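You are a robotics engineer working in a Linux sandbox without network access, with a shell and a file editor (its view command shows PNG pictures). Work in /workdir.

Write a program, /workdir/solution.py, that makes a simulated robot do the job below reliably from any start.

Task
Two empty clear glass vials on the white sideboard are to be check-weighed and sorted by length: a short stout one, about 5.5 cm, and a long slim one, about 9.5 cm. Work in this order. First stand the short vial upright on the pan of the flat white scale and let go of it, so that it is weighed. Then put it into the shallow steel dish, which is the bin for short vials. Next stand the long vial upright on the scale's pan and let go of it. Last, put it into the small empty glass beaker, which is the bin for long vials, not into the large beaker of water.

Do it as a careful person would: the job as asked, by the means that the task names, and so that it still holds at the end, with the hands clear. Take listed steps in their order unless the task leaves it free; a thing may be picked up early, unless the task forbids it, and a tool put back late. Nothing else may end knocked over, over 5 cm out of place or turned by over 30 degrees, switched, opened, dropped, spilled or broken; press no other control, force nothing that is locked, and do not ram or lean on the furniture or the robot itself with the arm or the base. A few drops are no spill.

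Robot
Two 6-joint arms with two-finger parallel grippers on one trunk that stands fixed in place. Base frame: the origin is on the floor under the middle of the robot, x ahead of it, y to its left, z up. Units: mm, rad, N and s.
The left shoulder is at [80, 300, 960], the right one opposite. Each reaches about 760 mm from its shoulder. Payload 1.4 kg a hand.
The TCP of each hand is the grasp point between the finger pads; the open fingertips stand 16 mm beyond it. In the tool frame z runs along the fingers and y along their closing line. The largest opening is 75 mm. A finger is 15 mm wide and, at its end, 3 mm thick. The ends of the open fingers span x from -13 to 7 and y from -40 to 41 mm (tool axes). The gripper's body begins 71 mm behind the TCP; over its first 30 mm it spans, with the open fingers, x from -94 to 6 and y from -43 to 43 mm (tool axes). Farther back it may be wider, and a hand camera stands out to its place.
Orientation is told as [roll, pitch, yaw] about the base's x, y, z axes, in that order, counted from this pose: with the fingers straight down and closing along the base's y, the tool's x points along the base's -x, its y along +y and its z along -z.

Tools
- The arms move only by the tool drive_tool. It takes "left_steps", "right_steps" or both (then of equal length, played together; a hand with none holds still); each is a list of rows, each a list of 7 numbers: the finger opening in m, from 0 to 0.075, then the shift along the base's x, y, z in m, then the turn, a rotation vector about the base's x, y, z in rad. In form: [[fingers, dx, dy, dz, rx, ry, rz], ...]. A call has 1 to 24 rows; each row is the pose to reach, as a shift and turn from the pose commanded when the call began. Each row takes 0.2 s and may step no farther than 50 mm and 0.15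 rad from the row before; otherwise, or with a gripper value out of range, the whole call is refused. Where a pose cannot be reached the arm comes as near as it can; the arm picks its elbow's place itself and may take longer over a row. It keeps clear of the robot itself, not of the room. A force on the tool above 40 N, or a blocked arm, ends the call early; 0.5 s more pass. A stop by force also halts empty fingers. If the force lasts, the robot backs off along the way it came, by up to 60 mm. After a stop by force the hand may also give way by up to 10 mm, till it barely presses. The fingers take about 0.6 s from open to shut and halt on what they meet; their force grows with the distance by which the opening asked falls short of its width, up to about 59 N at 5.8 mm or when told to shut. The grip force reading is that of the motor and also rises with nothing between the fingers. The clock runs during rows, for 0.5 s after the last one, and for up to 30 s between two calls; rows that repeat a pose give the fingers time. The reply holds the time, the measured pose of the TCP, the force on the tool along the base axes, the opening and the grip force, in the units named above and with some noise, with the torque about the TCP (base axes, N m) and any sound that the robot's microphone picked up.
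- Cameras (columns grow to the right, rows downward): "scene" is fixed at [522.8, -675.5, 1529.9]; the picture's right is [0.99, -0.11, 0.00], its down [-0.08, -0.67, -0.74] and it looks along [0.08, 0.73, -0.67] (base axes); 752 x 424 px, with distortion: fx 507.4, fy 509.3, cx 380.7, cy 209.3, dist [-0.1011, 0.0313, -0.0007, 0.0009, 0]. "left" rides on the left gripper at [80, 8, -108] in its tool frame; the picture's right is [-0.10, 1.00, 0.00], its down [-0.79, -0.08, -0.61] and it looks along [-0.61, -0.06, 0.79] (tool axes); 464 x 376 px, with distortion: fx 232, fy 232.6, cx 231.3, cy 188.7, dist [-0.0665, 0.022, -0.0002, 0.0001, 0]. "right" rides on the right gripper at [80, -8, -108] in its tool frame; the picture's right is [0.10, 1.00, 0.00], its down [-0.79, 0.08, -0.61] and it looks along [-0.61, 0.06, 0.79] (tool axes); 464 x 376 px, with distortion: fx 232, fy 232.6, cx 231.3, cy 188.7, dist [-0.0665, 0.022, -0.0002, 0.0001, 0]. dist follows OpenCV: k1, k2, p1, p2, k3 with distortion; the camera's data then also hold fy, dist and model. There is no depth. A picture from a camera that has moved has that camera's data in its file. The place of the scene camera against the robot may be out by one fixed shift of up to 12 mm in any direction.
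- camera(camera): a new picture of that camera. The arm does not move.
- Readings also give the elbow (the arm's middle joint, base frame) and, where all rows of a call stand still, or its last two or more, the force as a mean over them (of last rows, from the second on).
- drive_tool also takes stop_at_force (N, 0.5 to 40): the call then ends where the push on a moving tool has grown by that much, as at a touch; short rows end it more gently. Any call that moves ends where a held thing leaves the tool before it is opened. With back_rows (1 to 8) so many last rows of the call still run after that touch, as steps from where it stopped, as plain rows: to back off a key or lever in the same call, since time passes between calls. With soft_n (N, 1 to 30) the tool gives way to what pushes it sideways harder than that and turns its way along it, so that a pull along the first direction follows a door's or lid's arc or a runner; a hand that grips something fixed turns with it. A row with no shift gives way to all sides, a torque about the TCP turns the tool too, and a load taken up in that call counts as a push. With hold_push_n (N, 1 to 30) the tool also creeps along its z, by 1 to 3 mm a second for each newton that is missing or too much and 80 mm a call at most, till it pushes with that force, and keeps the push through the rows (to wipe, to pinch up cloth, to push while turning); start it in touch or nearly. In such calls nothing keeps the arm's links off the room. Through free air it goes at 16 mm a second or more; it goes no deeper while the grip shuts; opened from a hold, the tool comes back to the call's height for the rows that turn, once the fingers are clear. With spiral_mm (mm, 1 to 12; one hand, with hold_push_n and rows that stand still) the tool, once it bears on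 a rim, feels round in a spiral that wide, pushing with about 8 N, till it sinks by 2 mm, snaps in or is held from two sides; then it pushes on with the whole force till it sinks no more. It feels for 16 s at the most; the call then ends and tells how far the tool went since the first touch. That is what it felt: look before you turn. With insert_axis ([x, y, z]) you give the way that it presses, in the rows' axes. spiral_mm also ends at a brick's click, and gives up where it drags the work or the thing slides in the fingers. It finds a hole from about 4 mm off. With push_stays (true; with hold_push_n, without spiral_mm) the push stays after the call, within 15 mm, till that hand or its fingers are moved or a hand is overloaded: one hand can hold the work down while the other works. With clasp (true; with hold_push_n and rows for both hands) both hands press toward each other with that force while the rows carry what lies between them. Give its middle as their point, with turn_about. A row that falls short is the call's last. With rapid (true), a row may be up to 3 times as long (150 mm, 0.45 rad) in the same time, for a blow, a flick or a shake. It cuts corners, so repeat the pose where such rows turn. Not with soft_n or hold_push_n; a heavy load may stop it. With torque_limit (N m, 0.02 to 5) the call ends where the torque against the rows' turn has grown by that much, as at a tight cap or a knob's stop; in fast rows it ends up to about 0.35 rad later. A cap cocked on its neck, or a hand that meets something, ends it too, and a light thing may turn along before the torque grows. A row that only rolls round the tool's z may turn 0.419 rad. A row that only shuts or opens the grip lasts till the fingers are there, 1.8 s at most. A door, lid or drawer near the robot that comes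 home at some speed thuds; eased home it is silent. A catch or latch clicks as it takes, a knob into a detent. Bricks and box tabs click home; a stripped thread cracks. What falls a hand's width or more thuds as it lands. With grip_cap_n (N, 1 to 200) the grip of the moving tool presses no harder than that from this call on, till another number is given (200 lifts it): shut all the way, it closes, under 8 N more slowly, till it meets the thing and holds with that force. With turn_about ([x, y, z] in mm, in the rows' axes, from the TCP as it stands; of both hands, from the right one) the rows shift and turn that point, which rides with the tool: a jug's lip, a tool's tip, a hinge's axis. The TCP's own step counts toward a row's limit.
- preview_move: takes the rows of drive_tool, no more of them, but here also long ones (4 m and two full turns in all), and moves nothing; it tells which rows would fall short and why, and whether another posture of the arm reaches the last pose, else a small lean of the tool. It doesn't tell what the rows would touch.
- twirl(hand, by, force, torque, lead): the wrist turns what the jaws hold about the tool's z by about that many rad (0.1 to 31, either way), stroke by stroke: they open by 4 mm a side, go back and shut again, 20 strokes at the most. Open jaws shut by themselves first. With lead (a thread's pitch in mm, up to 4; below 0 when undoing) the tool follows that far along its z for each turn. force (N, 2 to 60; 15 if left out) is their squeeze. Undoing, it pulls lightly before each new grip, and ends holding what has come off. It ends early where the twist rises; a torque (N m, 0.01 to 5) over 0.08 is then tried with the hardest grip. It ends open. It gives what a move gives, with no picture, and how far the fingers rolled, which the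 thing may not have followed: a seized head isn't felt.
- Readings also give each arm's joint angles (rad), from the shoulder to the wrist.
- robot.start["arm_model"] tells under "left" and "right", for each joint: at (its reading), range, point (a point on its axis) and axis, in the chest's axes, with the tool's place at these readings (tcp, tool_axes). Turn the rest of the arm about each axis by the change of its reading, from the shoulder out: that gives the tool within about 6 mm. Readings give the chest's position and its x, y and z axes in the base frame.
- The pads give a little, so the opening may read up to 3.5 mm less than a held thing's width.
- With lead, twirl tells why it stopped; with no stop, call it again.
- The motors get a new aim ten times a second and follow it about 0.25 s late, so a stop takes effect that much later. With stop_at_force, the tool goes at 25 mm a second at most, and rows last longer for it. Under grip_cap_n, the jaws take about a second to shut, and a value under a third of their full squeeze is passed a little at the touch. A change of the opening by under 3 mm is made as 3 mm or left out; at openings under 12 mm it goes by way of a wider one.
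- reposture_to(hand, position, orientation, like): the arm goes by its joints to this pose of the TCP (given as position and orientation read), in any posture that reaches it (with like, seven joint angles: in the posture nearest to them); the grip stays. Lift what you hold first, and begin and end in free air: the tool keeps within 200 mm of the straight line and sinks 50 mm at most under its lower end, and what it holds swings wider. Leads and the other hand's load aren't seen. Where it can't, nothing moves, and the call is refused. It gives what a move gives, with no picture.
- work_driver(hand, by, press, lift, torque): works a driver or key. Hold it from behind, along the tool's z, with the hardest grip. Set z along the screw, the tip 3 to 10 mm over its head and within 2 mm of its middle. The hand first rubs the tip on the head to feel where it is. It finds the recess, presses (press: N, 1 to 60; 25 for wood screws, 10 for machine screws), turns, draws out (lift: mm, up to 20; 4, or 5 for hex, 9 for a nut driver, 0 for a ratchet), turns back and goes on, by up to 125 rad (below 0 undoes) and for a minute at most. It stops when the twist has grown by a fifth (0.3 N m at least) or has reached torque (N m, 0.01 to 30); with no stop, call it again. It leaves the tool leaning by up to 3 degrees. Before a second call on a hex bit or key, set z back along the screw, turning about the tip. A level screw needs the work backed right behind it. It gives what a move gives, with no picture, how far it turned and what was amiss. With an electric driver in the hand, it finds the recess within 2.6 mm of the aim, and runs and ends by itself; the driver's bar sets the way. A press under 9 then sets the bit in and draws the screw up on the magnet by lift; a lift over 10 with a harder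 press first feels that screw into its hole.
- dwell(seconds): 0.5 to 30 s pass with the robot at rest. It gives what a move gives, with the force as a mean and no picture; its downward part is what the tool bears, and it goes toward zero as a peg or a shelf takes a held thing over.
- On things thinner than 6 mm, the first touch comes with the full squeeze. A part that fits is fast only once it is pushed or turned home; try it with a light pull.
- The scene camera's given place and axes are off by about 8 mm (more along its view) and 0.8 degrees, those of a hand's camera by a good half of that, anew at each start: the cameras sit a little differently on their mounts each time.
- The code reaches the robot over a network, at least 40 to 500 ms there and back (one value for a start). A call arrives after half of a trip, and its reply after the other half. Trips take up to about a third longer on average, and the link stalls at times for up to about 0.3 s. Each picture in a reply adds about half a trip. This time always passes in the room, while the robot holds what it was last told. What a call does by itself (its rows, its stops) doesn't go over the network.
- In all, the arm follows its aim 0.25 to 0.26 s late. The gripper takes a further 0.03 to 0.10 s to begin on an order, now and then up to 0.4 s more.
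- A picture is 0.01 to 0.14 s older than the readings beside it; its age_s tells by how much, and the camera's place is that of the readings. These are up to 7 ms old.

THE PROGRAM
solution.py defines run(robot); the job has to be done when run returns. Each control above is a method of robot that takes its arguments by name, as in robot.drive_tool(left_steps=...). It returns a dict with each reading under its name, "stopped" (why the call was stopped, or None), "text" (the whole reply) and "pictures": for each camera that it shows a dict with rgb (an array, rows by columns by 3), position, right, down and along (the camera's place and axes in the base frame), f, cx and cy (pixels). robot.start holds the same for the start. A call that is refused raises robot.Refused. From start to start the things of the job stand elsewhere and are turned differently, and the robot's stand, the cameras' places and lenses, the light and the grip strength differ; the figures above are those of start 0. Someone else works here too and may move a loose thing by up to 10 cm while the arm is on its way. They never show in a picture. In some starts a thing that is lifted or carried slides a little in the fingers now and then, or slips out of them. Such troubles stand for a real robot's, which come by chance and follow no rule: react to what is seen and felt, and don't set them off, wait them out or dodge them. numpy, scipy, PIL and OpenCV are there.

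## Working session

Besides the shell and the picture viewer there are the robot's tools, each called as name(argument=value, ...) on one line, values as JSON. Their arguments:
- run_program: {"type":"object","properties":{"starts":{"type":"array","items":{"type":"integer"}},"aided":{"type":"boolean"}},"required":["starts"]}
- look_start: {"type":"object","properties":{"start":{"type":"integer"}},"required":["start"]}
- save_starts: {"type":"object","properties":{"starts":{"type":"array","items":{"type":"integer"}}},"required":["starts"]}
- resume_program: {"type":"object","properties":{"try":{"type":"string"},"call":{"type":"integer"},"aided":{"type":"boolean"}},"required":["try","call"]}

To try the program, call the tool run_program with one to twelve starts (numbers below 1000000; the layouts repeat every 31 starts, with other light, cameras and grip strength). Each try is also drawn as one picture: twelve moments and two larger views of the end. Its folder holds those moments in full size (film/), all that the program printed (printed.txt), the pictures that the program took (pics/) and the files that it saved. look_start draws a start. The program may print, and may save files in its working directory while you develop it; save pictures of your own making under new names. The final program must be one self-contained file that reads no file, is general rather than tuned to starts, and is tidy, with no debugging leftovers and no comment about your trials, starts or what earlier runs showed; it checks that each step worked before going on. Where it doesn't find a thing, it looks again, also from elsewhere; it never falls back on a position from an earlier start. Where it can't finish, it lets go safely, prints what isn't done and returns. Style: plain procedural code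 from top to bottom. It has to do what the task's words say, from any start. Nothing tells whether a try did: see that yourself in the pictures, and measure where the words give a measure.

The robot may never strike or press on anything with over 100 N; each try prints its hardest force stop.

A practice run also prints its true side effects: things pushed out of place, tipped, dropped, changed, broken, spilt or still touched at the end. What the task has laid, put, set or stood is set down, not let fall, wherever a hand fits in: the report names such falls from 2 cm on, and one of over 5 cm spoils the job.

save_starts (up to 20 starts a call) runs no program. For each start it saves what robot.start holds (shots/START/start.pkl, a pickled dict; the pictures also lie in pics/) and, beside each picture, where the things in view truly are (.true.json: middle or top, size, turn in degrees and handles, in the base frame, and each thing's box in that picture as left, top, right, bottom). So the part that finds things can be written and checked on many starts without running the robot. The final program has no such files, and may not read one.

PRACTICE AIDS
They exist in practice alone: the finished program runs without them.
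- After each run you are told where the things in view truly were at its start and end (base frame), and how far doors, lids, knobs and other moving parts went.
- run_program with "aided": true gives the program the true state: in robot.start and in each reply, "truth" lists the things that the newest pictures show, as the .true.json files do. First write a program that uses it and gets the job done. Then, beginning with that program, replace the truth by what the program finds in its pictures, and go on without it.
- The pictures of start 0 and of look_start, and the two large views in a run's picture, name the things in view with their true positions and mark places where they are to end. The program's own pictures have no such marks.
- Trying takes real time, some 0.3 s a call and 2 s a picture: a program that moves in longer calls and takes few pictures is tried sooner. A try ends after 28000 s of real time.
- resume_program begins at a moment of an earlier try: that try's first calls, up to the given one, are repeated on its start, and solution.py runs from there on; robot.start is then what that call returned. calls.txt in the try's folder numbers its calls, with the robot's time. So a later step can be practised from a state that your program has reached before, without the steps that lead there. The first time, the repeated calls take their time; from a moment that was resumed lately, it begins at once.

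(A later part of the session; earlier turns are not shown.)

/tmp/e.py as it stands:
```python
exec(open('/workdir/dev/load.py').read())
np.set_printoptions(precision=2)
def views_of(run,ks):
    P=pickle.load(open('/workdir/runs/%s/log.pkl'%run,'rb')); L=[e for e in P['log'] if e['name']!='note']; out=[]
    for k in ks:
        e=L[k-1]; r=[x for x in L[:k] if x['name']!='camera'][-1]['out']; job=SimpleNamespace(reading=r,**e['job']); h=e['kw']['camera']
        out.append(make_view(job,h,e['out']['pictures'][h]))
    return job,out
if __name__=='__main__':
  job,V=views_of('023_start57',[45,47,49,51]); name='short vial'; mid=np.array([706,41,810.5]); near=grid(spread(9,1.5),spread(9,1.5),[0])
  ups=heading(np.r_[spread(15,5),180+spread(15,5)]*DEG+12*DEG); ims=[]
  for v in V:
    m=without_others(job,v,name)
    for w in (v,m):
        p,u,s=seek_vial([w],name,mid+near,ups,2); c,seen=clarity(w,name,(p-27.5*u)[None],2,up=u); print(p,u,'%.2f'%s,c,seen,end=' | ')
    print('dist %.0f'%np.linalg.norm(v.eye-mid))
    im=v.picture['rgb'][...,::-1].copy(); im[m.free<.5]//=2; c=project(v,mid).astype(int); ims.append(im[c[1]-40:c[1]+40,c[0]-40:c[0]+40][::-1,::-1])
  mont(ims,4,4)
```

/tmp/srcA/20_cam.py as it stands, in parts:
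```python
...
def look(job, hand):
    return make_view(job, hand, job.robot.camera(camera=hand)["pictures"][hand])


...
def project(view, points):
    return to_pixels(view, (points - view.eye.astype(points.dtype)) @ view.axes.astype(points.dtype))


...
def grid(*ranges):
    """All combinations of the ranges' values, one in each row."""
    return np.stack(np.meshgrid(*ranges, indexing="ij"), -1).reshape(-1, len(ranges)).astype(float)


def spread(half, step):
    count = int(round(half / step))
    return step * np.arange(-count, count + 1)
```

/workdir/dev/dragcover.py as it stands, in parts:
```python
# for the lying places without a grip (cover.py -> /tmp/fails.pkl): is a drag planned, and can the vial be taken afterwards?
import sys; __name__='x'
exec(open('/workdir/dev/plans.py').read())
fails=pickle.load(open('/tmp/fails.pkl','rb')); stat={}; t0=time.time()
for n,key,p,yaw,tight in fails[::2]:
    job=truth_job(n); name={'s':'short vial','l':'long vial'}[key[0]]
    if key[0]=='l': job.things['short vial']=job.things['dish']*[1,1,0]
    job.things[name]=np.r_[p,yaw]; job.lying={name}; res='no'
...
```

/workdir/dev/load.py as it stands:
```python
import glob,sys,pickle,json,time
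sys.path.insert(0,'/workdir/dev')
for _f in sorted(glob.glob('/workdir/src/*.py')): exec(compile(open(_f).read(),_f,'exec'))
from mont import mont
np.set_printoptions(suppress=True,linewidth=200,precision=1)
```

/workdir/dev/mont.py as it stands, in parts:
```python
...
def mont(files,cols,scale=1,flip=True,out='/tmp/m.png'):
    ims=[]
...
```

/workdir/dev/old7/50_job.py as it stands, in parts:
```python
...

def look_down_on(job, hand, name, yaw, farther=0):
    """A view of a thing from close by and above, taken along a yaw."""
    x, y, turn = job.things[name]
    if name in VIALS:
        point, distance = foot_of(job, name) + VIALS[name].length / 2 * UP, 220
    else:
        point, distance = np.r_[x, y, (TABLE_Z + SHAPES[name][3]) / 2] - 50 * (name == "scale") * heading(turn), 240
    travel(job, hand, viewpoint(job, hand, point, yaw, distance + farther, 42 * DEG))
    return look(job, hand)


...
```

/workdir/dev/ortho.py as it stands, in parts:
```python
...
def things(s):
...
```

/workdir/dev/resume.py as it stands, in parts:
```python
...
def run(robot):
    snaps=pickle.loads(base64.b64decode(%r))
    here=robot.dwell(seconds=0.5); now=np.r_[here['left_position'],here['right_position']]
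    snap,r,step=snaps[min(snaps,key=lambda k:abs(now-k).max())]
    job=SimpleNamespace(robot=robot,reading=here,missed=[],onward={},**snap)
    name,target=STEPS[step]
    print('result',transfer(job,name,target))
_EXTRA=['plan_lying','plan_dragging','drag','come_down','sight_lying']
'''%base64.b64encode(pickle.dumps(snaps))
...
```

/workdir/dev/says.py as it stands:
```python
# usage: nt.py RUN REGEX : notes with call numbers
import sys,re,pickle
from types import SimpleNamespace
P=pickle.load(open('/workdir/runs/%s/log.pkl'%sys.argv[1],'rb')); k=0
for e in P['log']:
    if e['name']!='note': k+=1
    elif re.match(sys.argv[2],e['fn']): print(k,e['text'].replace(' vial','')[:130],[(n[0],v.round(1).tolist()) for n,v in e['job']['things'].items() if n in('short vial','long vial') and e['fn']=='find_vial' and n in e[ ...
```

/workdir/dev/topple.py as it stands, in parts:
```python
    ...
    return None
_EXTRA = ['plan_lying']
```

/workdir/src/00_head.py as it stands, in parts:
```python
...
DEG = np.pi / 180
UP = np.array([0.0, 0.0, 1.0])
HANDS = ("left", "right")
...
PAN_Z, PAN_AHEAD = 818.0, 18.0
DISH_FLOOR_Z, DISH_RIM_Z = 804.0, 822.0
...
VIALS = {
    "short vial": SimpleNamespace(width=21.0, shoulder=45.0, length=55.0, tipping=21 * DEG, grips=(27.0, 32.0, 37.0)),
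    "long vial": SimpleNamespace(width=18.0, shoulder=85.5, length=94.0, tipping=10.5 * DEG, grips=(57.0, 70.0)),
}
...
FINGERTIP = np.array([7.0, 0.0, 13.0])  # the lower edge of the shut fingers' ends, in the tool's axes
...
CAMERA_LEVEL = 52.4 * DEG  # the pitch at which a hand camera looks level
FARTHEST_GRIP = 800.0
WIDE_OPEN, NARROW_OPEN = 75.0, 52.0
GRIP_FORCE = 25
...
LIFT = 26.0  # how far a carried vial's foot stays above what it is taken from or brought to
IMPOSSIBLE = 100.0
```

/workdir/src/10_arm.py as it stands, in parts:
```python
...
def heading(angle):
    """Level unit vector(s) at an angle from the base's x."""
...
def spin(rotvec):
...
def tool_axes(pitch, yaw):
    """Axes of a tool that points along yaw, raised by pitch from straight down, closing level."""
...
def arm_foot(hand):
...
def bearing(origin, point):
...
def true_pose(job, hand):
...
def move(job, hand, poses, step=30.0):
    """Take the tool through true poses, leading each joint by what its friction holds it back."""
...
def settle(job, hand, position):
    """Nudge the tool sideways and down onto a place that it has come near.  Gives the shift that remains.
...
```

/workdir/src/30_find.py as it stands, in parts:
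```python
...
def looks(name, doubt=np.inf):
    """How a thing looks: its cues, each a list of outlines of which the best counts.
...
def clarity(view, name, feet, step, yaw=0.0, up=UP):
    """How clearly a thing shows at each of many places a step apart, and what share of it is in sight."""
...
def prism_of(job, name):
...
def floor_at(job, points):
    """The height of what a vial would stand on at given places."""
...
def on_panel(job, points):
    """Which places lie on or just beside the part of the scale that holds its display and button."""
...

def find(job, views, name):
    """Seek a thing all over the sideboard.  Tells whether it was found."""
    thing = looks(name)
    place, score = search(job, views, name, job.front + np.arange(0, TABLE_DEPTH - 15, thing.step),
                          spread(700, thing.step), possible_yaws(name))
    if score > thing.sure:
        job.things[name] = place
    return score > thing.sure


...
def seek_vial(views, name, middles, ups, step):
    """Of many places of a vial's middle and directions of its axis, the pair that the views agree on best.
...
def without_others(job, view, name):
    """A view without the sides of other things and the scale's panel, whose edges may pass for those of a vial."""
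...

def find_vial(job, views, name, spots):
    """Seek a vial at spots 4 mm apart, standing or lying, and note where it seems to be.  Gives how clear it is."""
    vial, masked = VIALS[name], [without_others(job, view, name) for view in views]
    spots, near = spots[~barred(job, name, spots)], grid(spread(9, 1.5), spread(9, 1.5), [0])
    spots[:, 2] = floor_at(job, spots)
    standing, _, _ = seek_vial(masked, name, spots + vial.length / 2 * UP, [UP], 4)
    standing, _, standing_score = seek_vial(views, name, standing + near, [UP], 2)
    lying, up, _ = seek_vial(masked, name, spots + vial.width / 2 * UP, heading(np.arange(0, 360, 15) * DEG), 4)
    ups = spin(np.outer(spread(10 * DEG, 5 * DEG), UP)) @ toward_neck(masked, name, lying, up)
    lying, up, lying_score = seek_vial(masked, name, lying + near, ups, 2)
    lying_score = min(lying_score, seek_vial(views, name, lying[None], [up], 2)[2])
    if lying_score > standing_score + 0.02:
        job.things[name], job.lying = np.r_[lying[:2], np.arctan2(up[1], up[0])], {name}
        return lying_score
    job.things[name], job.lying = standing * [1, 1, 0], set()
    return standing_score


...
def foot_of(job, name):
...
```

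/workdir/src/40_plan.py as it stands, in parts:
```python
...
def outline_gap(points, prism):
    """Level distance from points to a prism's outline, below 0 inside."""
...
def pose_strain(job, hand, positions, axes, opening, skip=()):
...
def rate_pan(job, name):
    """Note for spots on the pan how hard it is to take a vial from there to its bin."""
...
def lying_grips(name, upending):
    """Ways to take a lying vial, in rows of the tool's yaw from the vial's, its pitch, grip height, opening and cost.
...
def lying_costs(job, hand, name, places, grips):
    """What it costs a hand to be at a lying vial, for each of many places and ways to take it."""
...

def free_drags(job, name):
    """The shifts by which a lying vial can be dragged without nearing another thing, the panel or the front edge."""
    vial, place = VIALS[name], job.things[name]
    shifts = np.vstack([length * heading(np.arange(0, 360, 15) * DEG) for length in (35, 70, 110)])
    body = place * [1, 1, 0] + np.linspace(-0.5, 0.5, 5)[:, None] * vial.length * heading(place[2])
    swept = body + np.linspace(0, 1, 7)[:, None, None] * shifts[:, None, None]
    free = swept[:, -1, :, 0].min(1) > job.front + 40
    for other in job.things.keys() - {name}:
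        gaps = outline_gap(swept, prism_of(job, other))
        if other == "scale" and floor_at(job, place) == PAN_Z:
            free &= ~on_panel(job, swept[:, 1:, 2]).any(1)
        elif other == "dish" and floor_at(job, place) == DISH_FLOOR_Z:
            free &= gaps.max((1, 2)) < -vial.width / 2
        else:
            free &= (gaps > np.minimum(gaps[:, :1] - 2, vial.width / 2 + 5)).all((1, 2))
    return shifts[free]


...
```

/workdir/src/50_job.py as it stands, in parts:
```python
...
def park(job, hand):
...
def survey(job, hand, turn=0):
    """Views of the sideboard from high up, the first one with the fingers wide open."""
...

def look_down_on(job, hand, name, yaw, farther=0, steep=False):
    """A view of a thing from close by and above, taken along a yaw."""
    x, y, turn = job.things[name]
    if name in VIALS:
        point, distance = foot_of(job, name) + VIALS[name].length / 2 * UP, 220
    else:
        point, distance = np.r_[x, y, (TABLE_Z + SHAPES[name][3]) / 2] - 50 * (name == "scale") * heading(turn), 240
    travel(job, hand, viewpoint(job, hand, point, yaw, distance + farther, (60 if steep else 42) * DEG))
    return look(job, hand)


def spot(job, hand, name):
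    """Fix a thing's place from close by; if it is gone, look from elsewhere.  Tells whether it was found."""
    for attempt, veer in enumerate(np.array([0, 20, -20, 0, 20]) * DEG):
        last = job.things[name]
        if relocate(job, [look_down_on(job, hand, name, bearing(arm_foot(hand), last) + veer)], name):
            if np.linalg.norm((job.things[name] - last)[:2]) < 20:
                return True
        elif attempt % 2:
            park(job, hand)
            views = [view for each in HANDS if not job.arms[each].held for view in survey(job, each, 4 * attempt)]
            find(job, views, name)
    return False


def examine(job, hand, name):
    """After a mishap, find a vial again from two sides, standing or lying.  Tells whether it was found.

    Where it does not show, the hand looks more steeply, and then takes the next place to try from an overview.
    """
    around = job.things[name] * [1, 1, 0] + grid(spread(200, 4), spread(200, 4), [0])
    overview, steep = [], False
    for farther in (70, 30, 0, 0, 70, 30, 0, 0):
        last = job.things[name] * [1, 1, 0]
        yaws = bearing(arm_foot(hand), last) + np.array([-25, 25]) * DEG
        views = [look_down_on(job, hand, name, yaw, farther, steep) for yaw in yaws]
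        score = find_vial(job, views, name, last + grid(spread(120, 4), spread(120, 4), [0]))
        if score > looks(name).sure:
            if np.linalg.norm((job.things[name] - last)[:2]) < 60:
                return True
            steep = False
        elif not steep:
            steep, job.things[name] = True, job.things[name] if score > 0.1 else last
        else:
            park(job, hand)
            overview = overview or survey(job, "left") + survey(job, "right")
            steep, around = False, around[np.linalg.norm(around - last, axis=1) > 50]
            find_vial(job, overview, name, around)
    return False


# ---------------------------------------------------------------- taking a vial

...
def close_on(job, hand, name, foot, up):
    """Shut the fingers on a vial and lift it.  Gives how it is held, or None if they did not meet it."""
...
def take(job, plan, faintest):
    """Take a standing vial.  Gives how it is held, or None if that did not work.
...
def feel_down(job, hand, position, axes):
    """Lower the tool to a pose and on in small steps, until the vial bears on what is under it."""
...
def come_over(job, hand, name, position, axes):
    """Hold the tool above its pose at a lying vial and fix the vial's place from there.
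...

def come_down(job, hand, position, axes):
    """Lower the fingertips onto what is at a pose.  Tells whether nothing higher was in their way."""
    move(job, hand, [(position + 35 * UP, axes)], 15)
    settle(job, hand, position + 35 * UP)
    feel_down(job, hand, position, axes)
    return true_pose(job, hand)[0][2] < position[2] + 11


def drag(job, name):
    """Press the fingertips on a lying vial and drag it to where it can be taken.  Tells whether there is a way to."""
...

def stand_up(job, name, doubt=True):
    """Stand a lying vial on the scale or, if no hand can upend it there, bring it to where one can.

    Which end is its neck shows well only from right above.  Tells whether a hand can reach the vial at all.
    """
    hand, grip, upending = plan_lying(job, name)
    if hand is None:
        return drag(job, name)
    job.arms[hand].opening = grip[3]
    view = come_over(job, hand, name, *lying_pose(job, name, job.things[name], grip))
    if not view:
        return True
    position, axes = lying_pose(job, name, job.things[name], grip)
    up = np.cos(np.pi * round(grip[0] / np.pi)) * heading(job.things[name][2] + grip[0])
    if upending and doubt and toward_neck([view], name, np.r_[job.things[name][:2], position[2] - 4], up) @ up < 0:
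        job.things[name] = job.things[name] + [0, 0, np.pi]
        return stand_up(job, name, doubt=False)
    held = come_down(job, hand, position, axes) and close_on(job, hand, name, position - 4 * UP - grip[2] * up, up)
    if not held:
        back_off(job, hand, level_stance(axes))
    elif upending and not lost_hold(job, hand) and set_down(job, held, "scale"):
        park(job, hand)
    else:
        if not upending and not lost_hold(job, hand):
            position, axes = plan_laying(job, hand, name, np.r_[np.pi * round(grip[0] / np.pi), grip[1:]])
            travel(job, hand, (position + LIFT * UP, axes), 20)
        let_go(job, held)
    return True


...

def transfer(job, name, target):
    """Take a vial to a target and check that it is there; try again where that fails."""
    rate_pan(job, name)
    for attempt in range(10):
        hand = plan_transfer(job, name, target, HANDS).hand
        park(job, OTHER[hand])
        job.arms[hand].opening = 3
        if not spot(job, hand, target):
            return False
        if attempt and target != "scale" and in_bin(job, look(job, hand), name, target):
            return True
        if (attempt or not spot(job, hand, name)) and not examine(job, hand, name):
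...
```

```bash
cd /workdir && cat > /tmp/h.py <<'E'
import pickle,numpy as np
R=[r for k in 'ab' for r in pickle.load(open('/tmp/hyp_%s.pkl'%k,'rb'))]
for label,f in (('min',lambda r:min(r['lm'],r['lr'])),('mean',lambda r:(r['lm']+r['lr'])/2),('min(lm,lr+.06)',lambda r:min(r['lm'],r['lr']+.06))):
    ok=0;miss=[];wrong=[]
    for r in R:
        l=f(r); lying=l>r['st']+.02; sc=l if lying else r['st']; d=r['dl'] if lying else r['ds']
        here=r['inside'] and r['z']>790
        if sc>.18:
            if d<16 and lying==(r['tilt']>45): ok+=1
            else: wrong.append('%s %s%s%s %.2f@%.0f'%(r['tag'],r['name'][0],'L' if r['tilt']>45 else 'U','l' if lying else 'u',sc,d))
        elif here: miss.append('%s %s%s%s %.2f@%.0f'%(r['tag'],r['name'][0],'L' if r['tilt']>45 else 'U','l' if lying else 'u',sc,d))
    print(label,ok,'\n miss',miss,'\n wrong',wrong)
print('margin standing',sorted(round(r['st']-(r['lm']+r['lr'])/2,2) for r in R if r['tilt']<5 and r['ds']<16)[:6])
print('margin lying',sorted(round((r['lm']+r['lr'])/2-r['st'],2) for r in R if 80<r['tilt']<100 and r['dl']<16)[:6])
E
python3 /tmp/h.py | sed 's/np.float[0-9]*//g'
```

```text
min 147 
 miss ['014_44:240 lLu 0.03@255', '014_44:244 lLl 0.08@21', '014_51:264 sLl 0.08@119', '015_42:43 lLl 0.05@60', '015_43:43 lLl 0.09@28', '015_43:47 lLl 0.04@22', '015_43:66 lLl 0.06@30', '015_43:71 lLl 0.12@41', '019_56:69 sLl 0.16@8', '019_56:93 sLu 0.03@12', '020_57:165 sLu 0.09@15', '020_64:41 sLl 0.02@16', '020_64:60 sLl 0.14@12', '020_65:330 lLl 0.13@43', '020_65:338 lLu 0.00@100', '021_66:106 sLu 0.10@22'] 
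 wrong ['014_44:75 sLu 0.36@7', '014_44:263 lLl 0.32@538', '014_44:267 lLl 0.26@532', '014_51:244 sLl 0.18@19', '015_51:171 sLu 0.53@10', '020_65:371 lLl 0.28@95', '020_65:379 lLl 0.30@88']
mean 148 
 miss ['014_44:240 lLu 0.03@255', '014_44:244 lLl 0.12@21', '014_51:264 sLl 0.08@119', '015_42:43 lLl 0.08@60', '015_43:43 lLl 0.13@28', '015_43:47 lLl 0.07@22', '015_43:66 lLl 0.10@30', '015_43:71 lLl 0.15@41', '019_56:93 sLl 0.11@143', '020_57:165 sLu 0.09@15', '020_64:41 sLl 0.09@16', '020_64:60 sLl 0.17@12', '020_65:330 lLl 0.13@43', '020_65:338 lLu 0.00@100', '021_66:106 sLl 0.15@3'] 
 wrong ['014_44:75 sLu 0.36@7', '014_44:263 lLl 0.33@538', '014_44:267 lLl 0.29@532', '014_51:244 sLl 0.18@19', '015_51:171 sLu 0.53@10', '020_65:371 lLl 0.28@95', '020_65:379 lLl 0.30@88']
min(lm,lr+.06) 149 
 miss ['014_44:240 lLu 0.03@255', '014_44:244 lLl 0.14@21', '014_51:264 sLl 0.08@119', '015_42:43 lLl 0.11@60', '015_43:43 lLl 0.15@28', '015_43:47 lLl 0.10@22', '015_43:66 lLl 0.12@30', '019_56:93 sLl 0.10@143', '020_57:165 sLu 0.09@15', '020_64:41 sLl 0.08@16', '020_65:330 lLl 0.13@43', '020_65:338 lLu 0.00@100', '021_66:106 sLl 0.17@3'] 
 wrong ['014_44:75 sLu 0.36@7', '014_44:263 lLl 0.32@538', '014_44:267 lLl 0.26@532', '014_51:244 sLl 0.18@19', '015_43:71 lLl 0.18@41', '015_51:171 sLu 0.53@10', '019_56:88 sLl 0.19@134', '020_65:371 lLl 0.28@95', '020_65:379 lLl 0.30@88']
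margin standing [(0.1), (0.1), (0.13), (0.13), (0.13), (0.13)]
margin lying [(-0.06), (0.05), (0.07), (0.11), (0.12), (0.12)]
```

```bash
cd /workdir && python3 - <<'E'
def sub(f,a,b):
    s=open(f).read(); assert s.count(a)==1,(f,a,s.count(a)); open(f,'w').write(s.replace(a,b))
P='src/40_plan.py'; J='src/50_job.py'; F='src/30_find.py'; A='src/10_arm.py'; H='src/00_head.py'
sub(F,'''    lying_score = min(lying_score, seek_vial(views, name, lying[None], [up], 2)[2])
''','''    lying_score = (lying_score + seek_vial(views, name, lying[None], [up], 2)[2]) / 2
''')
sub(J,'''yaw, farther=0, steep=False):''','''yaw, farther=0):''')
sub(J,'''(60 if steep else 42) * DEG))''','''42 * DEG))''')
sub(J,'''    for attempt, veer in enumerate(np.array([0, 20, -20, 0, 20]) * DEG):
''','''    known = job.things[name]
    for attempt, veer in enumerate(np.array([0, 20, -20, 0, 20]) * DEG):
''')
sub(J,'''            find(job, views, name)
    return False
''','''            find(job, views, name)
    job.things[name] = known
    return False
''')
s=open(J).read(); a=s.index('def examine'); b=s.index('# ---------------------------------------------------------------- taking')
s=s[:a]+'''def examine(job, hand, name):
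    """After a mishap, find a vial again from two sides, standing or lying.  Tells whether it was found.

    A faint find gets a closer look.  If that shows nothing, the next place to try is taken from an overview.
    """
    around = job.things[name] * [1, 1, 0] + grid(spread(200, 4), spread(200, 4), [0])
    overview, farther = [], 70
    for _ in range(8):
        last = job.things[name] * [1, 1, 0]
        yaws = bearing(arm_foot(hand), last) + np.array([-25, 25]) * DEG
        views = [look_down_on(job, hand, name, yaw, farther) for yaw in yaws]
        if find_vial(job, views, name, last + grid(spread(120, 4), spread(120, 4), [0])) > looks(name).sure:
            if np.linalg.norm((job.things[name] - last)[:2]) < 60:
                return True
            farther = 0
        elif farther >= 0:
            farther = -50
        else:
            park(job, hand)
            overview = overview or survey(job, "left") + survey(job, "right")
            farther, around = 30, around[np.linalg.norm(around - last, axis=1) > 50]
            find_vial(job, overview, name, around)
    return False


'''+s[b:]
s=s.replace('''def transfer(job, name, target):
    """Take a vial to a target and check that it is there; try again where that fails."""
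    rate_pan(job, name)
    for attempt in range(10):''','''def transfer(job, name, target):
    """Take a vial to a target and check that it is there; try again where that fails."""
    rate_pan(job, name)
    for attempt in range(12):''')
open(J,'w').write(s)
E
sed -i "s/^_EXTRA=\['plan_lying'/_EXTRA=['plan_lying'/; s/    print('result',transfer(job,name,target))/    global spot\n    real,n=spot,[0]\n    def spot(job,hand,thing): return real(job,hand,thing) if thing!=name else False\n    print('result',transfer(job,name,target))/" dev/resume.py; python3 dev/resume.py 020_start64:64:0 020_start57:165:1
```

```text
(no output)
```

resume_program(try="020_start64", call=64, aided=true)

```text
start 64: the program ran to its end; ended at 327 s after 97 calls; force stops 0; side effects: none; picture: runs/024_start64/film.png
truly, at the start (base frame, mm): short glass vial middle [650.0, 92.0, 827.0], turned -12.0 degrees; kitchen scale pan top [648.0, -20.0, 818.0], turned -90.0 degrees; return dish top [616.0, 253.0, 804.0], turned 83.0 degrees; slim glass vial middle [513.0, -245.0, 847.0], turned -162.0 degrees; small beaker middle [613.0, -157.0, 836.0], turned 65.0 degrees; steel dish middle [616.0, 253.0, 811.0], turned 83.0 degrees; kitchen scale tare button middle [544.0, -75.0, 819.0], slid to -0.0 (shut 0.0, open 2.0); citrus stock bottle middle [680.0, -340.0, 862.0], turned -90.0 degrees; stock bottle cap middle [680.0, -340.0, 918.0], turned -90.0 degrees; cleaner lid middle [646.0, 450.0, 918.0], turned to -0.0 degrees (shut 0.0, open 105.0); ultrasonic cleaner middle [650.0, 450.0, 857.0], turned -90.0 degrees; amber stock bottle middle [680.0, -440.0, 862.0], turned -90.0 degrees; stock bottle cap middle [680.0, -440.0, 918.0], turned -90.0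 degrees; kitchen scale middle [630.0, -20.0, 809.0], turned -90.0 degrees; large beaker middle [600.0, 640.0, 862.0], turned -90.0 degrees; top sideboard drawer middle [612.0, 50.0, 630.0], slid to 0.0 (shut 0.0, open 308.0)
truly, at the end (base frame, mm): short glass vial middle [637.0, 83.0, 822.0], turned 15.0 degrees; kitchen scale pan top [648.0, -20.0, 818.0], turned -90.0 degrees; return dish top [616.0, 253.0, 804.0], turned 83.0 degrees; slim glass vial middle [513.0, -245.0, 847.0], turned -162.0 degrees; small beaker middle [613.0, -157.0, 836.0], turned 65.0 degrees; cleaner lid middle [646.0, 450.0, 918.0], turned to -0.0 degrees (shut 0.0, open 105.0); ultrasonic cleaner middle [650.0, 450.0, 857.0], turned -90.0 degrees; steel dish middle [616.0, 253.0, 811.0], turned 83.0 degrees; cleaner plug middle [888.0, 260.0, 950.0], turned -90.0 degrees; ultrasonic cleaner cord middle [830.0, 317.0, 824.0]; stock bottle cap middle [680.0, -340.0, 918.0], turned -90.0 degrees; stock bottle cap middle [680.0, -440.0, 918.0], turned -90.0 degrees; citrus stock bottle middle [680.0, -340.0, 862.0], turned -90.0 degrees; amber stock bottle middle [680.0, -440.0, 862.0], turned -90.0 degrees; kitchen scale tare button middle [544.0, -75.0, 819.0], slid to -0.0 (shut 0.0, open 2.0); kitchen scale middle [630.0, -20.0, 809.0], turned -90.0 degrees
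truly, parts that move: kitchen scale tare button slides from 0 (shut) to 2 (open) mm: -0 at the start, -0 to -0 on the way, -0 at the end; cleaner lid turns from 0 (shut) to 105 (open) degrees: -0 at the start, -0 to -0 on the way, -0 at the end; top sideboard drawer slides from 0 (shut) to 308 (open) mm: 0 at the start, 0 to 0 on the way, 0 at the end; cleaner start button slides from 0 (shut) to 2 (open) mm: -0 at the start, -0 to -0 on the way, -0 at the end
result False
```

resume_program(try="020_start57", call=165, aided=true)

```text
start 57: the program ran to its end; ended at 428 s after 53 calls; force stops 0; side effects: none; picture: runs/025_start57/film.png
truly, at the start (base frame, mm): short glass vial middle [535.0, 40.0, 827.0], turned 59.0 degrees; kitchen scale pan top [698.0, -70.0, 818.0], turned -90.0 degrees; return dish top [706.0, 138.0, 804.0], turned 99.0 degrees; slim glass vial middle [546.0, -61.0, 847.0], turned 86.0 degrees; small beaker middle [626.0, -288.0, 836.0], turned 110.0 degrees; kitchen scale tare button middle [594.0, -125.0, 819.0], slid to -0.0 (shut 0.0, open 2.0); cleaner lid middle [696.0, 400.0, 918.0], turned to -0.0 degrees (shut 0.0, open 105.0); ultrasonic cleaner middle [700.0, 400.0, 857.0], turned -90.0 degrees; stock bottle cap middle [730.0, -390.0, 918.0], turned -90.0 degrees; citrus stock bottle middle [730.0, -390.0, 862.0], turned -90.0 degrees; steel dish middle [706.0, 138.0, 811.0], turned 99.0 degrees; kitchen scale middle [680.0, -70.0, 809.0], turned -90.0 degrees; stock bottle cap middle [730.0, -490.0, 918.0], turned -90.0 degrees; amber stock bottle middle [730.0, -490.0, 862.0], turned -90.0 degrees; large beaker middle [650.0, 590.0, 862.0], turned -90.0 degrees
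truly, at the end (base frame, mm): short glass vial middle [706.0, 41.0, 811.0], turned -168.0 degrees; kitchen scale pan top [698.0, -70.0, 818.0], turned -90.0 degrees; return dish top [706.0, 139.0, 804.0], turned 98.0 degrees; slim glass vial middle [546.0, -61.0, 847.0], turned 86.0 degrees; small beaker middle [626.0, -288.0, 836.0], turned 110.0 degrees; cleaner lid middle [696.0, 400.0, 918.0], turned to -0.0 degrees (shut 0.0, open 105.0); ultrasonic cleaner middle [700.0, 400.0, 857.0], turned -90.0 degrees; stock bottle cap middle [730.0, -390.0, 918.0], turned -90.0 degrees; kitchen scale tare button middle [594.0, -125.0, 819.0], slid to -0.0 (shut 0.0, open 2.0); stock bottle cap middle [730.0, -490.0, 918.0], turned -90.0 degrees; citrus stock bottle middle [730.0, -390.0, 862.0], turned -90.0 degrees; amber stock bottle middle [730.0, -490.0, 862.0], turned -90.0 degrees; steel dish middle [706.0, 139.0, 811.0], turned 98.0 degrees
truly, parts that move: kitchen scale tare button slides from 0 (shut) to 2 (open) mm: -0 at the start, -0 to -0 on the way, -0 at the end; cleaner lid turns from 0 (shut) to 105 (open) degrees: -0 at the start, -0 to -0 on the way, -0 at the end; top sideboard drawer slides from 0 (shut) to 308 (open) mm: 0 at the start, 0 to 0 on the way, 0 at the end; cleaner start button slides from 0 (shut) to 2 (open) mm: -0 at the start, -0 to -0 on the way, -0 at the end
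result False
```

```bash
cd /workdir && for r in 024_start64 025_start57; do python3 dev/says.py $r 'find_vial|plan_ly|plan_drag|drag|sight_l|examine|come|take$|set_down' | cut -c1-150; done
```

```text
7 find_vial short -> 0.14  [('s', [635.0, 82.7, 1.7])] L
11 find_vial short -> 0.19  [('s', [640.0, 81.2, 1.9])] L
11 examine left short -> True 2s  
11 plan_lying short -> (None [ 3.5  0.7 38.2 46.  27. ] False)   
11 plan_dragging short -> {hand=left cost=6.82 shift=[-24.7  24.7   0. ]} 2s  
13 sight_lying short -> ([-2.3 -0.8  0. ] 0.2)   
19 come_down left -> True   
21 drag short -> True 2s  
27 find_vial short -> 0.16  [('s', [650.5, 86.7, 2.4])] L
31 find_vial short -> 0.14  [('s', [650.0, 84.2, 2.3])] L
46 find_vial short -> 0.06 8s [('s', [610.0, 70.7, 0.0])] 
50 find_vial short -> 0.15  [('s', [652.5, 87.7, 2.5])] L
54 find_vial short -> 0.25  [('s', [639.0, 81.2, 2.0])] L
54 examine left short -> True 14s  
54 plan_lying short -> (None [ 3.3  0.7 38.2 46.  16.7] False)   
54 plan_dragging short -> {hand=left cost=6.57 shift=[-17.5  30.3   0. ]} 2s  
56 sight_lying short -> ([-1.9 -0.9  0. ] 0.11)   
56 drag short -> True 2s  
62 find_vial short -> 0.18  [('s', [646.5, 92.2, 2.5])] L
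62 examine left short -> True   
62 plan_lying short -> (left [ 3.1  0.7 38.2 46.  12.1] False)   
64 sight_lying short -> ([ 0.1  0.1 -0. ] 0.09)   
70 find_vial short -> 0.17  [('s', [637.0, 82.7, 1.7])] L
74 find_vial short -> 0.14  [('s', [635.5, 81.2, 1.8])] L
89 find_vial short -> 0.25 9s [('s', [855.5, 256.2, -0.7])] L
93 find_vial short -> 0.17  [('s', [855.5, 329.7, 1.7])] L
97 find_vial short -> 0.3  [('s', [868.5, 273.7, -1.1])] L
97 examine left short -> True 14s  
97 plan_lying short -> (None [ 0.9  0.9 24.7 75.  44.6] False)   
97 plan_dragging short -> {hand=None cost=inf} 5s  
97 drag short -> False 5s  
7 find_vial short -> 0.11  [('s', [691.5, 39.0, 0.0])] 
11 find_vial short -> 0.01  [('s', [663.5, 43.0, 0.0])] 
26 find_vial short -> 0.18 8s [('s', [828.0, 307.5, 0.1])] L
30 find_vial short -> 0.04  [('s', [857.0, 213.0, 0.0])] 
34 find_vial short -> 0.03  [('s', [734.0, 139.5, 0.0])] 
35 find_vial short -> 0.18 8s [('s', [828.0, 307.5, 0.1])] L
39 find_vial short -> 0.03  [('s', [861.0, 218.5, 0.0])] 
43 find_vial short -> 0.16  [('s', [764.0, 292.5, 0.0])] 
44 find_vial short -> 0.18 7s [('s', [828.0, 307.5, 0.1])] L
48 find_vial short -> 0.05  [('s', [853.5, 224.5, 0.0])] 
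52 find_vial short -> 0.03  [('s', [730.5, 154.0, 0.0])] 
53 find_vial short -> 0.18 7s [('s', [828.0, 307.5, 0.1])] L
53 examine left short -> False 37s  
```

```bash
cd /workdir && python3 dev/trace.py runs/024_start64 12 22 s | cut -c1-170; python3 dev/show.py 4 1 024_start64:11,13,56 025_start57:9,11
```

```text
12 travel/move l n6 t164 [635.4  83.4 894.6] lag [ 1.3 -3.  -3.6] pit48 yaw9 w3.8 s[638, 82, 822] f800 t65 
13 camera {'camera': 'left'}
14 come_down/move l n5 t166 [632.6  82.5 870.2] lag [ -1.9  -1.3 -10.1] pit48 yaw10 w3.8 s[638, 82, 822] f800 t65 
15 feel_down/move l n6 t167 [635.   82.5 846.8] lag [ -5.   -1.4 -14.8] pit49 yaw10 w3.8 s[638, 82, 822] f800 t66 
16 feel_down/nudge l n3 t169 [636.3  82.5 846.7] lag [ -6.4  -1.3 -17.6] pit49 yaw10 w3.8 s[638, 82, 822] f800 t66 
17 feel_down/nudge l n3 t170 [637.5  82.5 846.4] lag [ -7.7  -1.3 -20.3] pit50 yaw10 w3.8 s[638, 82, 822] f800 t66 
18 feel_down/nudge l n3 t171 [638.6  83.  845.7] lag [ -8.9  -1.8 -22.5] pit50 yaw10 w3.8 s[639, 82, 822] f800 t66 
19 feel_down/nudge l n3 t172 [639.4  83.3 845.6] lag [ -9.8  -2.1 -25.4] pit50 yaw10 w3.8 s[639, 82, 822] f800 t66 
20 drag/move l n15 t176 [614.6 107.5 837.3] lag [2.  0.4 8. ] pit48 yaw9 w3.8 s[637, 83, 822] f800 t63 
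21 drag/move l n7 t178 [615.4 107.6 896.4] lag [ 1.7 -0.  12.9] pit48 yaw9 w3.8 s[637, 83, 822] f800 t63 
22 travel/move l n11 t182 [530.1  -2.1 922.6] lag [-2.  -3.4 -4.8] pit32 yaw-30 w3.8 s[637, 83, 822] f800 t63 
```

View /tmp/m.png

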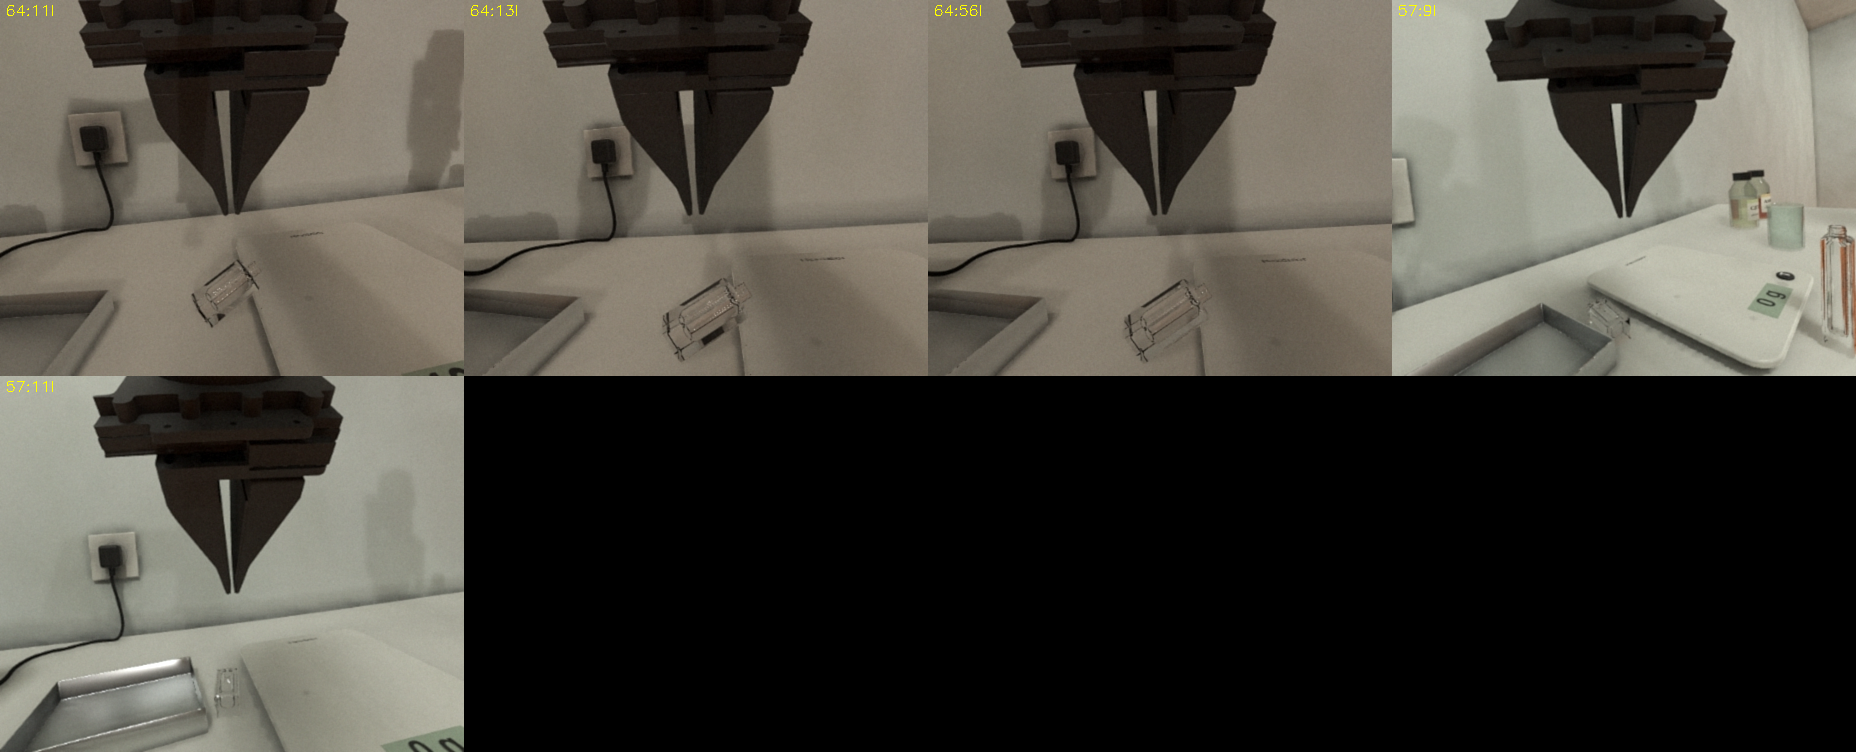

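```bash
cd /workdir; cat > /tmp/e2.py <<'E'
__name__='x'; exec(open('/tmp/e.py').read())
job,V=views_of('025_start57',[5,7,9,11]); name='short vial'; mid=np.array([706,41,810.5]); near=grid(spread(9,1.5),spread(9,1.5),[0])
ups=heading(np.r_[spread(15,5),180+spread(15,5)]*DEG+12*DEG); ims=[]
for v in V:
    m=without_others(job,v,name)
    for w in (v,m):
        p,u,s=seek_vial([w],name,mid+near,ups,2); c,seen=clarity(w,name,(p-27.5*u)[None],2,up=u); print(p,u,'%.2f'%s,c,seen,end=' | ')
    print('dist %.0f'%np.linalg.norm(v.eye-mid))
    im=v.picture['rgb'][...,::-1].copy(); im[m.free<.5]//=2; c=project(v,mid).astype(int); c=np.maximum(c,50); ims.append(im[c[1]-50:c[1]+50,c[0]-50:c[0]+50][::-1,::-1])
for v in V:
    c=np.maximum(project(v,mid).astype(int),50); ims.append(cv2.cvtColor(np.uint8(np.clip(-v.plainness*5000,0,255)),8)[c[1]-50:c[1]+50,c[0]-50:c[0]+50][::-1,::-1])
mont(ims,4,3)
E
python3 /tmp/e2.py
```

```text
[715.   33.5 810.5] [0.96 0.29 0.  ] 0.22 [0.22] [1.] | [709.   41.  810.5] [ 1.   -0.05  0.  ] 0.16 [0.06] [0.08] | dist 338
[701.5  38.  810.5] [-1.    0.05  0.  ] 0.14 [0.14] [1.] | [704.5  36.5 810.5] [-1.    0.05  0.  ] 0.24 [0.14] [0.41] | dist 331
[707.5  32.  810.5] [-0.89 -0.45  0.  ] 0.09 [0.09] [1.] | [701.5  48.5 810.5] [-1.    0.05  0.  ] 0.23 [0.1] [0.22] | dist 251
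[701.5  42.5 810.5] [-1.    0.05  0.  ] 0.26 [0.26] [1.] | [701.5  38.  810.5] [-1.    0.05  0.  ] 0.29 [0.21] [0.63] | dist 253
```

View /tmp/m.png

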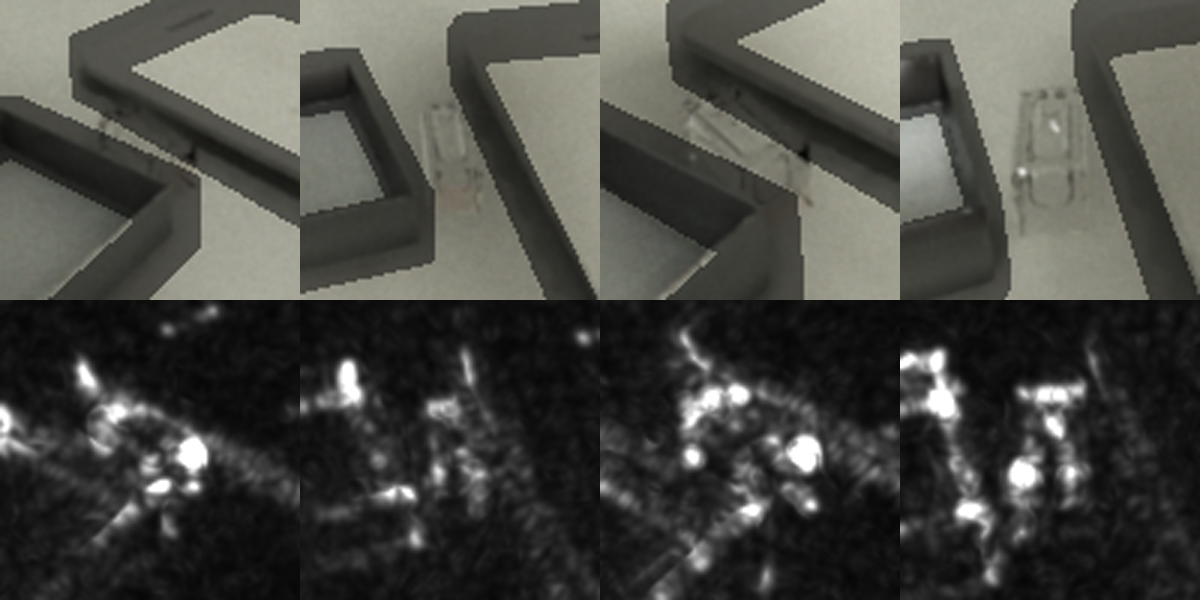

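```bash
cd /workdir && python3 - <<'E'
def sub(f,a,b):
    s=open(f).read(); assert s.count(a)==1,(f,a,s.count(a)); open(f,'w').write(s.replace(a,b))
P='src/40_plan.py'; J='src/50_job.py'; F='src/30_find.py'; A='src/10_arm.py'; H='src/00_head.py'
sub(H,'FARTHEST_GRIP = 800.0\n','FARTHEST_GRIP = 785.0  # from the foot of an arm\n')
sub(F,'''def find_vial(job, views, name, spots):
    """Seek a vial at spots 4 mm apart, standing or lying, and note where it seems to be.  Gives how clear it is."""
''','''def find_vial(job, views, name, spots, step):
    """Seek a vial at spots a step apart, standing or lying, and note where it seems to be.  Gives how clear it is."""
''')
sub(F,'''UP, [UP], 4)''','''UP, [UP], step)''')
sub(F,'''heading(np.arange(0, 360, 15) * DEG), 4)''','''heading(np.arange(0, 360, 15) * DEG), step)''')
s=open(J).read(); a=s.index('def examine'); b=s.index('# ---------------------------------------------------------------- taking')
s=s[:a]+'''def look_for(job, hand, name, farther, reach):
    """Seek a vial from two sides within a reach of its place.  Gives how clear it is, and how far from there."""
    last, step = job.things[name] * [1, 1, 0], reach / 30
    views = [look_down_on(job, hand, name, bearing(arm_foot(hand), last) + veer * DEG, farther) for veer in (-25, 25)]
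    score = find_vial(job, views, name, last + grid(spread(reach, step), spread(reach, step), [0]), step)
    return score, np.linalg.norm((job.things[name] - last)[:2])


def examine(job, hand, name):
    """After a mishap, find a vial again, standing or lying.  Tells whether it was found.

    A faint or distant find gets a closer look.  If that shows nothing, an overview gives the next place to try.
    """
    offsets, overview = grid(spread(180, 4), spread(180, 4), [0]), []
    around = job.things[name] * [1, 1, 0] + offsets[np.linalg.norm(offsets, axis=1) < 180]
    for _ in range(4):
        score, distance = look_for(job, hand, name, 70, 120)
        if score > looks(name).sure and distance < 60:
            return True
        score, distance = look_for(job, hand, name, -40, 60)
        if score > (0.13 if distance < 25 else looks(name).sure):
            return True
        park(job, hand)
        overview = overview or survey(job, "left") + survey(job, "right")
        find_vial(job, overview, name, around, 4)
        around = around[np.linalg.norm((around - job.things[name])[:, :2], axis=1) > 50]
    return False


'''+s[b:]
a=s.index('def come_down'); b=s.index('def stand_up')
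s=s[:a]+'''def rake(job, name):
    """Push a lying vial with the fingertips to where it can be taken.  Tells whether there is a way to do so."""
    plan, place = plan_raking(job, name), job.things[name]
    if plan.hand is None:
        return False
    job.arms[plan.hand].opening = 3
    if come_over(job, plan.hand, name, plan.position, plan.axes):
        start = plan.position + job.things[name] - place
        for goal in (start + 35 * UP, start):
            move(job, plan.hand, [(goal, plan.axes)], 12)
            settle(job, plan.hand, goal)
        end = start + plan.shift * (1 + RAKE_GAP / np.linalg.norm(plan.shift))
        move(job, plan.hand, [(end, plan.axes)], 8)
        move(job, plan.hand, [(end + 60 * UP, plan.axes)], 15)
        job.things[name] = job.things[name] + plan.shift
    return True


'''+s[b:]
s=s.replace('return drag(job, name)','return rake(job, name)')
s=s.replace('''    held = come_down(job, hand, position, axes) and close_on(job, hand, name, position - 4 * UP - grip[2] * up, up)
''','''    move(job, hand, [(position + 35 * UP, axes)], 15)
    settle(job, hand, position + 35 * UP)
    feel_down(job, hand, position, axes)
    on_floor = true_pose(job, hand)[0][2] < position[2] + 11
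    held = on_floor and close_on(job, hand, name, position - 4 * UP - grip[2] * up, up)
''')
open(J,'w').write(s)
sub(H,'''IMPOSSIBLE = 100.0''','''RAKE_GAP = 12.0  # how far beside a lying vial the fingertips come down to push it
IMPOSSIBLE = 100.0''')
s=open(P).read(); a=s.index('def free_drags')
s=s[:a]+'''def free_pushes(job, name):
    """The shifts along and across a lying vial that take it no nearer to another thing, the panel or the front edge."""
    vial, place = VIALS[name], job.things[name]
    ways = heading(place[2] + grid([0, 65, 90, 115], [0, 180]).sum(1) * DEG)
    shifts = np.vstack([length * ways for length in (25, 50, 80, 110)])
    body = place * [1, 1, 0] + np.linspace(-0.5, 0.5, 5)[:, None] * vial.length * heading(place[2])
    swept = body + np.linspace(0, 1, 7)[:, None, None] * shifts[:, None, None]
    free = swept[:, -1, :, 0].min(1) > job.front + 40
    for other in job.things.keys() - {name}:
        gaps = outline_gap(swept, prism_of(job, other))
        if other == "scale" and floor_at(job, place) == PAN_Z:
            free &= ~on_panel(job, swept[:, 1:, 2]).any(1)
        elif other == "dish" and floor_at(job, place) == DISH_FLOOR_Z:
            free &= gaps[:, -1].max(1) < -vial.width / 2
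        else:
            free &= (gaps > np.minimum(gaps[:, :1] - 4, vial.width / 2)).all((1, 2))
    return shifts[free]


def plan_raking(job, name):
    """The hand, its pose beside a lying vial, and the shift that pushes the vial to where it is easier to take."""
    vial, place, shifts = VIALS[name], job.things[name], np.vstack([np.zeros(3), free_pushes(job, name)])
    taking = np.min([lying_costs(job, hand, name, place + shifts, lying_grips(name, False)).min(1) for hand in HANDS], 0)
    useful = taking < 0.8 * taking[0]
    pitches, veers = grid(np.arange(20, 65, 4) * DEG, spread(45 * DEG, 15 * DEG)).T
    best = SimpleNamespace(hand=None, cost=np.inf)
    for shift, cost in zip(shifts[useful], taking[useful]):
        way = shift / np.linalg.norm(shift)
        extent = 0.5 / np.max(abs(way @ spin(place[2] * UP))[:2] / [vial.length, vial.width])
        tip = foot_of(job, name) - (extent + RAKE_GAP) * way + (vial.width - 10) * UP
        tip[2] = max(tip[2], floor_at(job, tip) + 5)
        for hand in HANDS:
            axes = tool_axes(pitches, bearing(arm_foot(hand), tip) + veers)
            positions = tip - axes @ FINGERTIP
            strains = np.max([pose_strain(job, hand, positions + part, axes, 3, [name])
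                              for part in (50 * UP, 0, shift / 2, shift)], 0)
            total = strains.min() + cost / 4 + np.linalg.norm(shift) / 25 + extent / 5
            if strains.min() < IMPOSSIBLE and total < best.cost:
                best = SimpleNamespace(hand=hand, cost=total, position=positions[strains.argmin()],
                                       axes=axes[strains.argmin()], shift=shift)
    return best
'''
open(P,'w').write(s)
E
sed -i 's/plan_dragging/plan_raking/g; s/free_drags/free_pushes/' dev/dragcover.py; sed -i "s/'plan_dragging','drag','come_down'/'plan_raking','rake'/" dev/resume.py; sed -i "s/_EXTRA = \['plan_lying'\]/_EXTRA = ['plan_lying','plan_raking','rake','sight_lying']/" dev/topple.py; timeout 570 python3 dev/dragcover.py;  python3 dev/resume.py 020_start64:64:0 020_start57:165:1
```

```text
0 l>beaker [ 816. -250.] 137 0 r757 floor 800.0 17
1 s>scale [737. -16.] 134 0 r734 floor 818.0 32
1 s>dish [668. 190.] 178 0 r618 floor 804.0 3
1 l>beaker [ 824. -123.] 31 0 r784 floor 800.0 11
2 s>scale [707. -58.] 27 0 r691 floor 818.0 32
5 l>beaker [ 798. -212.] 169 0 r744 floor 800.0 17
5 l>beaker [ 767. -215.] 43 0 r712 floor 800.0 14
5 l>beaker [ 773. -221.] 37 0 r718 floor 800.0 14
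5 l>beaker [ 774. -218.] 17 0 r719 floor 800.0 14
6 s>scale [723.   7.] 123 0 r724 floor 818.0 31
6 l>scale [741. -56.] 94 0 r723 floor 818.0 32
6 l>beaker [ 792. -145.] 19 0 r748 floor 800.0 17
6 l>beaker [ 789. -148.] 161 0 r744 floor 800.0 13
10 l>beaker [ 710. -275.] 66 0 r651 floor 800.0 17
12 s>dish [734.  33.] 87 0 r725 floor 818.0 31
12 l>scale [724.   4.] 121 0 r727 floor 818.0 31
13 s>dish [638.  42.] 5 0 r633 floor 800.0 13
14 s>dish [624. 145.] 7 0 r584 floor 804.0 8
15 l>beaker [ 733. -244.] 161 0 r676 floor 800.0 14
16 l>beaker [ 759. -188.] 152 0 r708 floor 800.0 8
17 s>scale [710. -43.] 9 0 r699 floor 818.0 31
18 s>dish [722.  25.] 94 0 r717 floor 800.0 18
18 l>scale [ 694. -230.] 177 0 r638 floor 800.0 18
18 l>beaker [ 800. -255.] 164 0 r742 floor 800.0 13
19 l>beaker [ 762. -229.] 78 0 r706 floor 800.0 19
20 l>beaker [ 673. -318.] 52 0 r613 floor 800.0 8
21 l>beaker [ 758. -198.] 42 0 r705 floor 800.0 20
23 l>beaker [ 754. -103.] 32 0 r721 floor 800.0 14
26 s>dish [706. -33.] 58 0 r699 floor 818.0 27
27 s>dish [648. 141.] 168 0 r609 floor 800.0 1
30 s>dish [734.  69.] 12 1 r713 floor 804.0 7
l>beaker far {'no': 12}
l>beaker tight {'no': 4, 'ok1': 3}
l>scale far {'ok1': 3, 'no': 2}
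l>scale tight {'no': 1}
s>dish far {'no': 4, 'ok1': 1}
s>dish tight {'ok1': 5, 'no': 4}
s>scale far {'no': 3, 'ok1': 9}
s>scale tight {'no': 1, 'ok1': 1}
1.911129722055399
```

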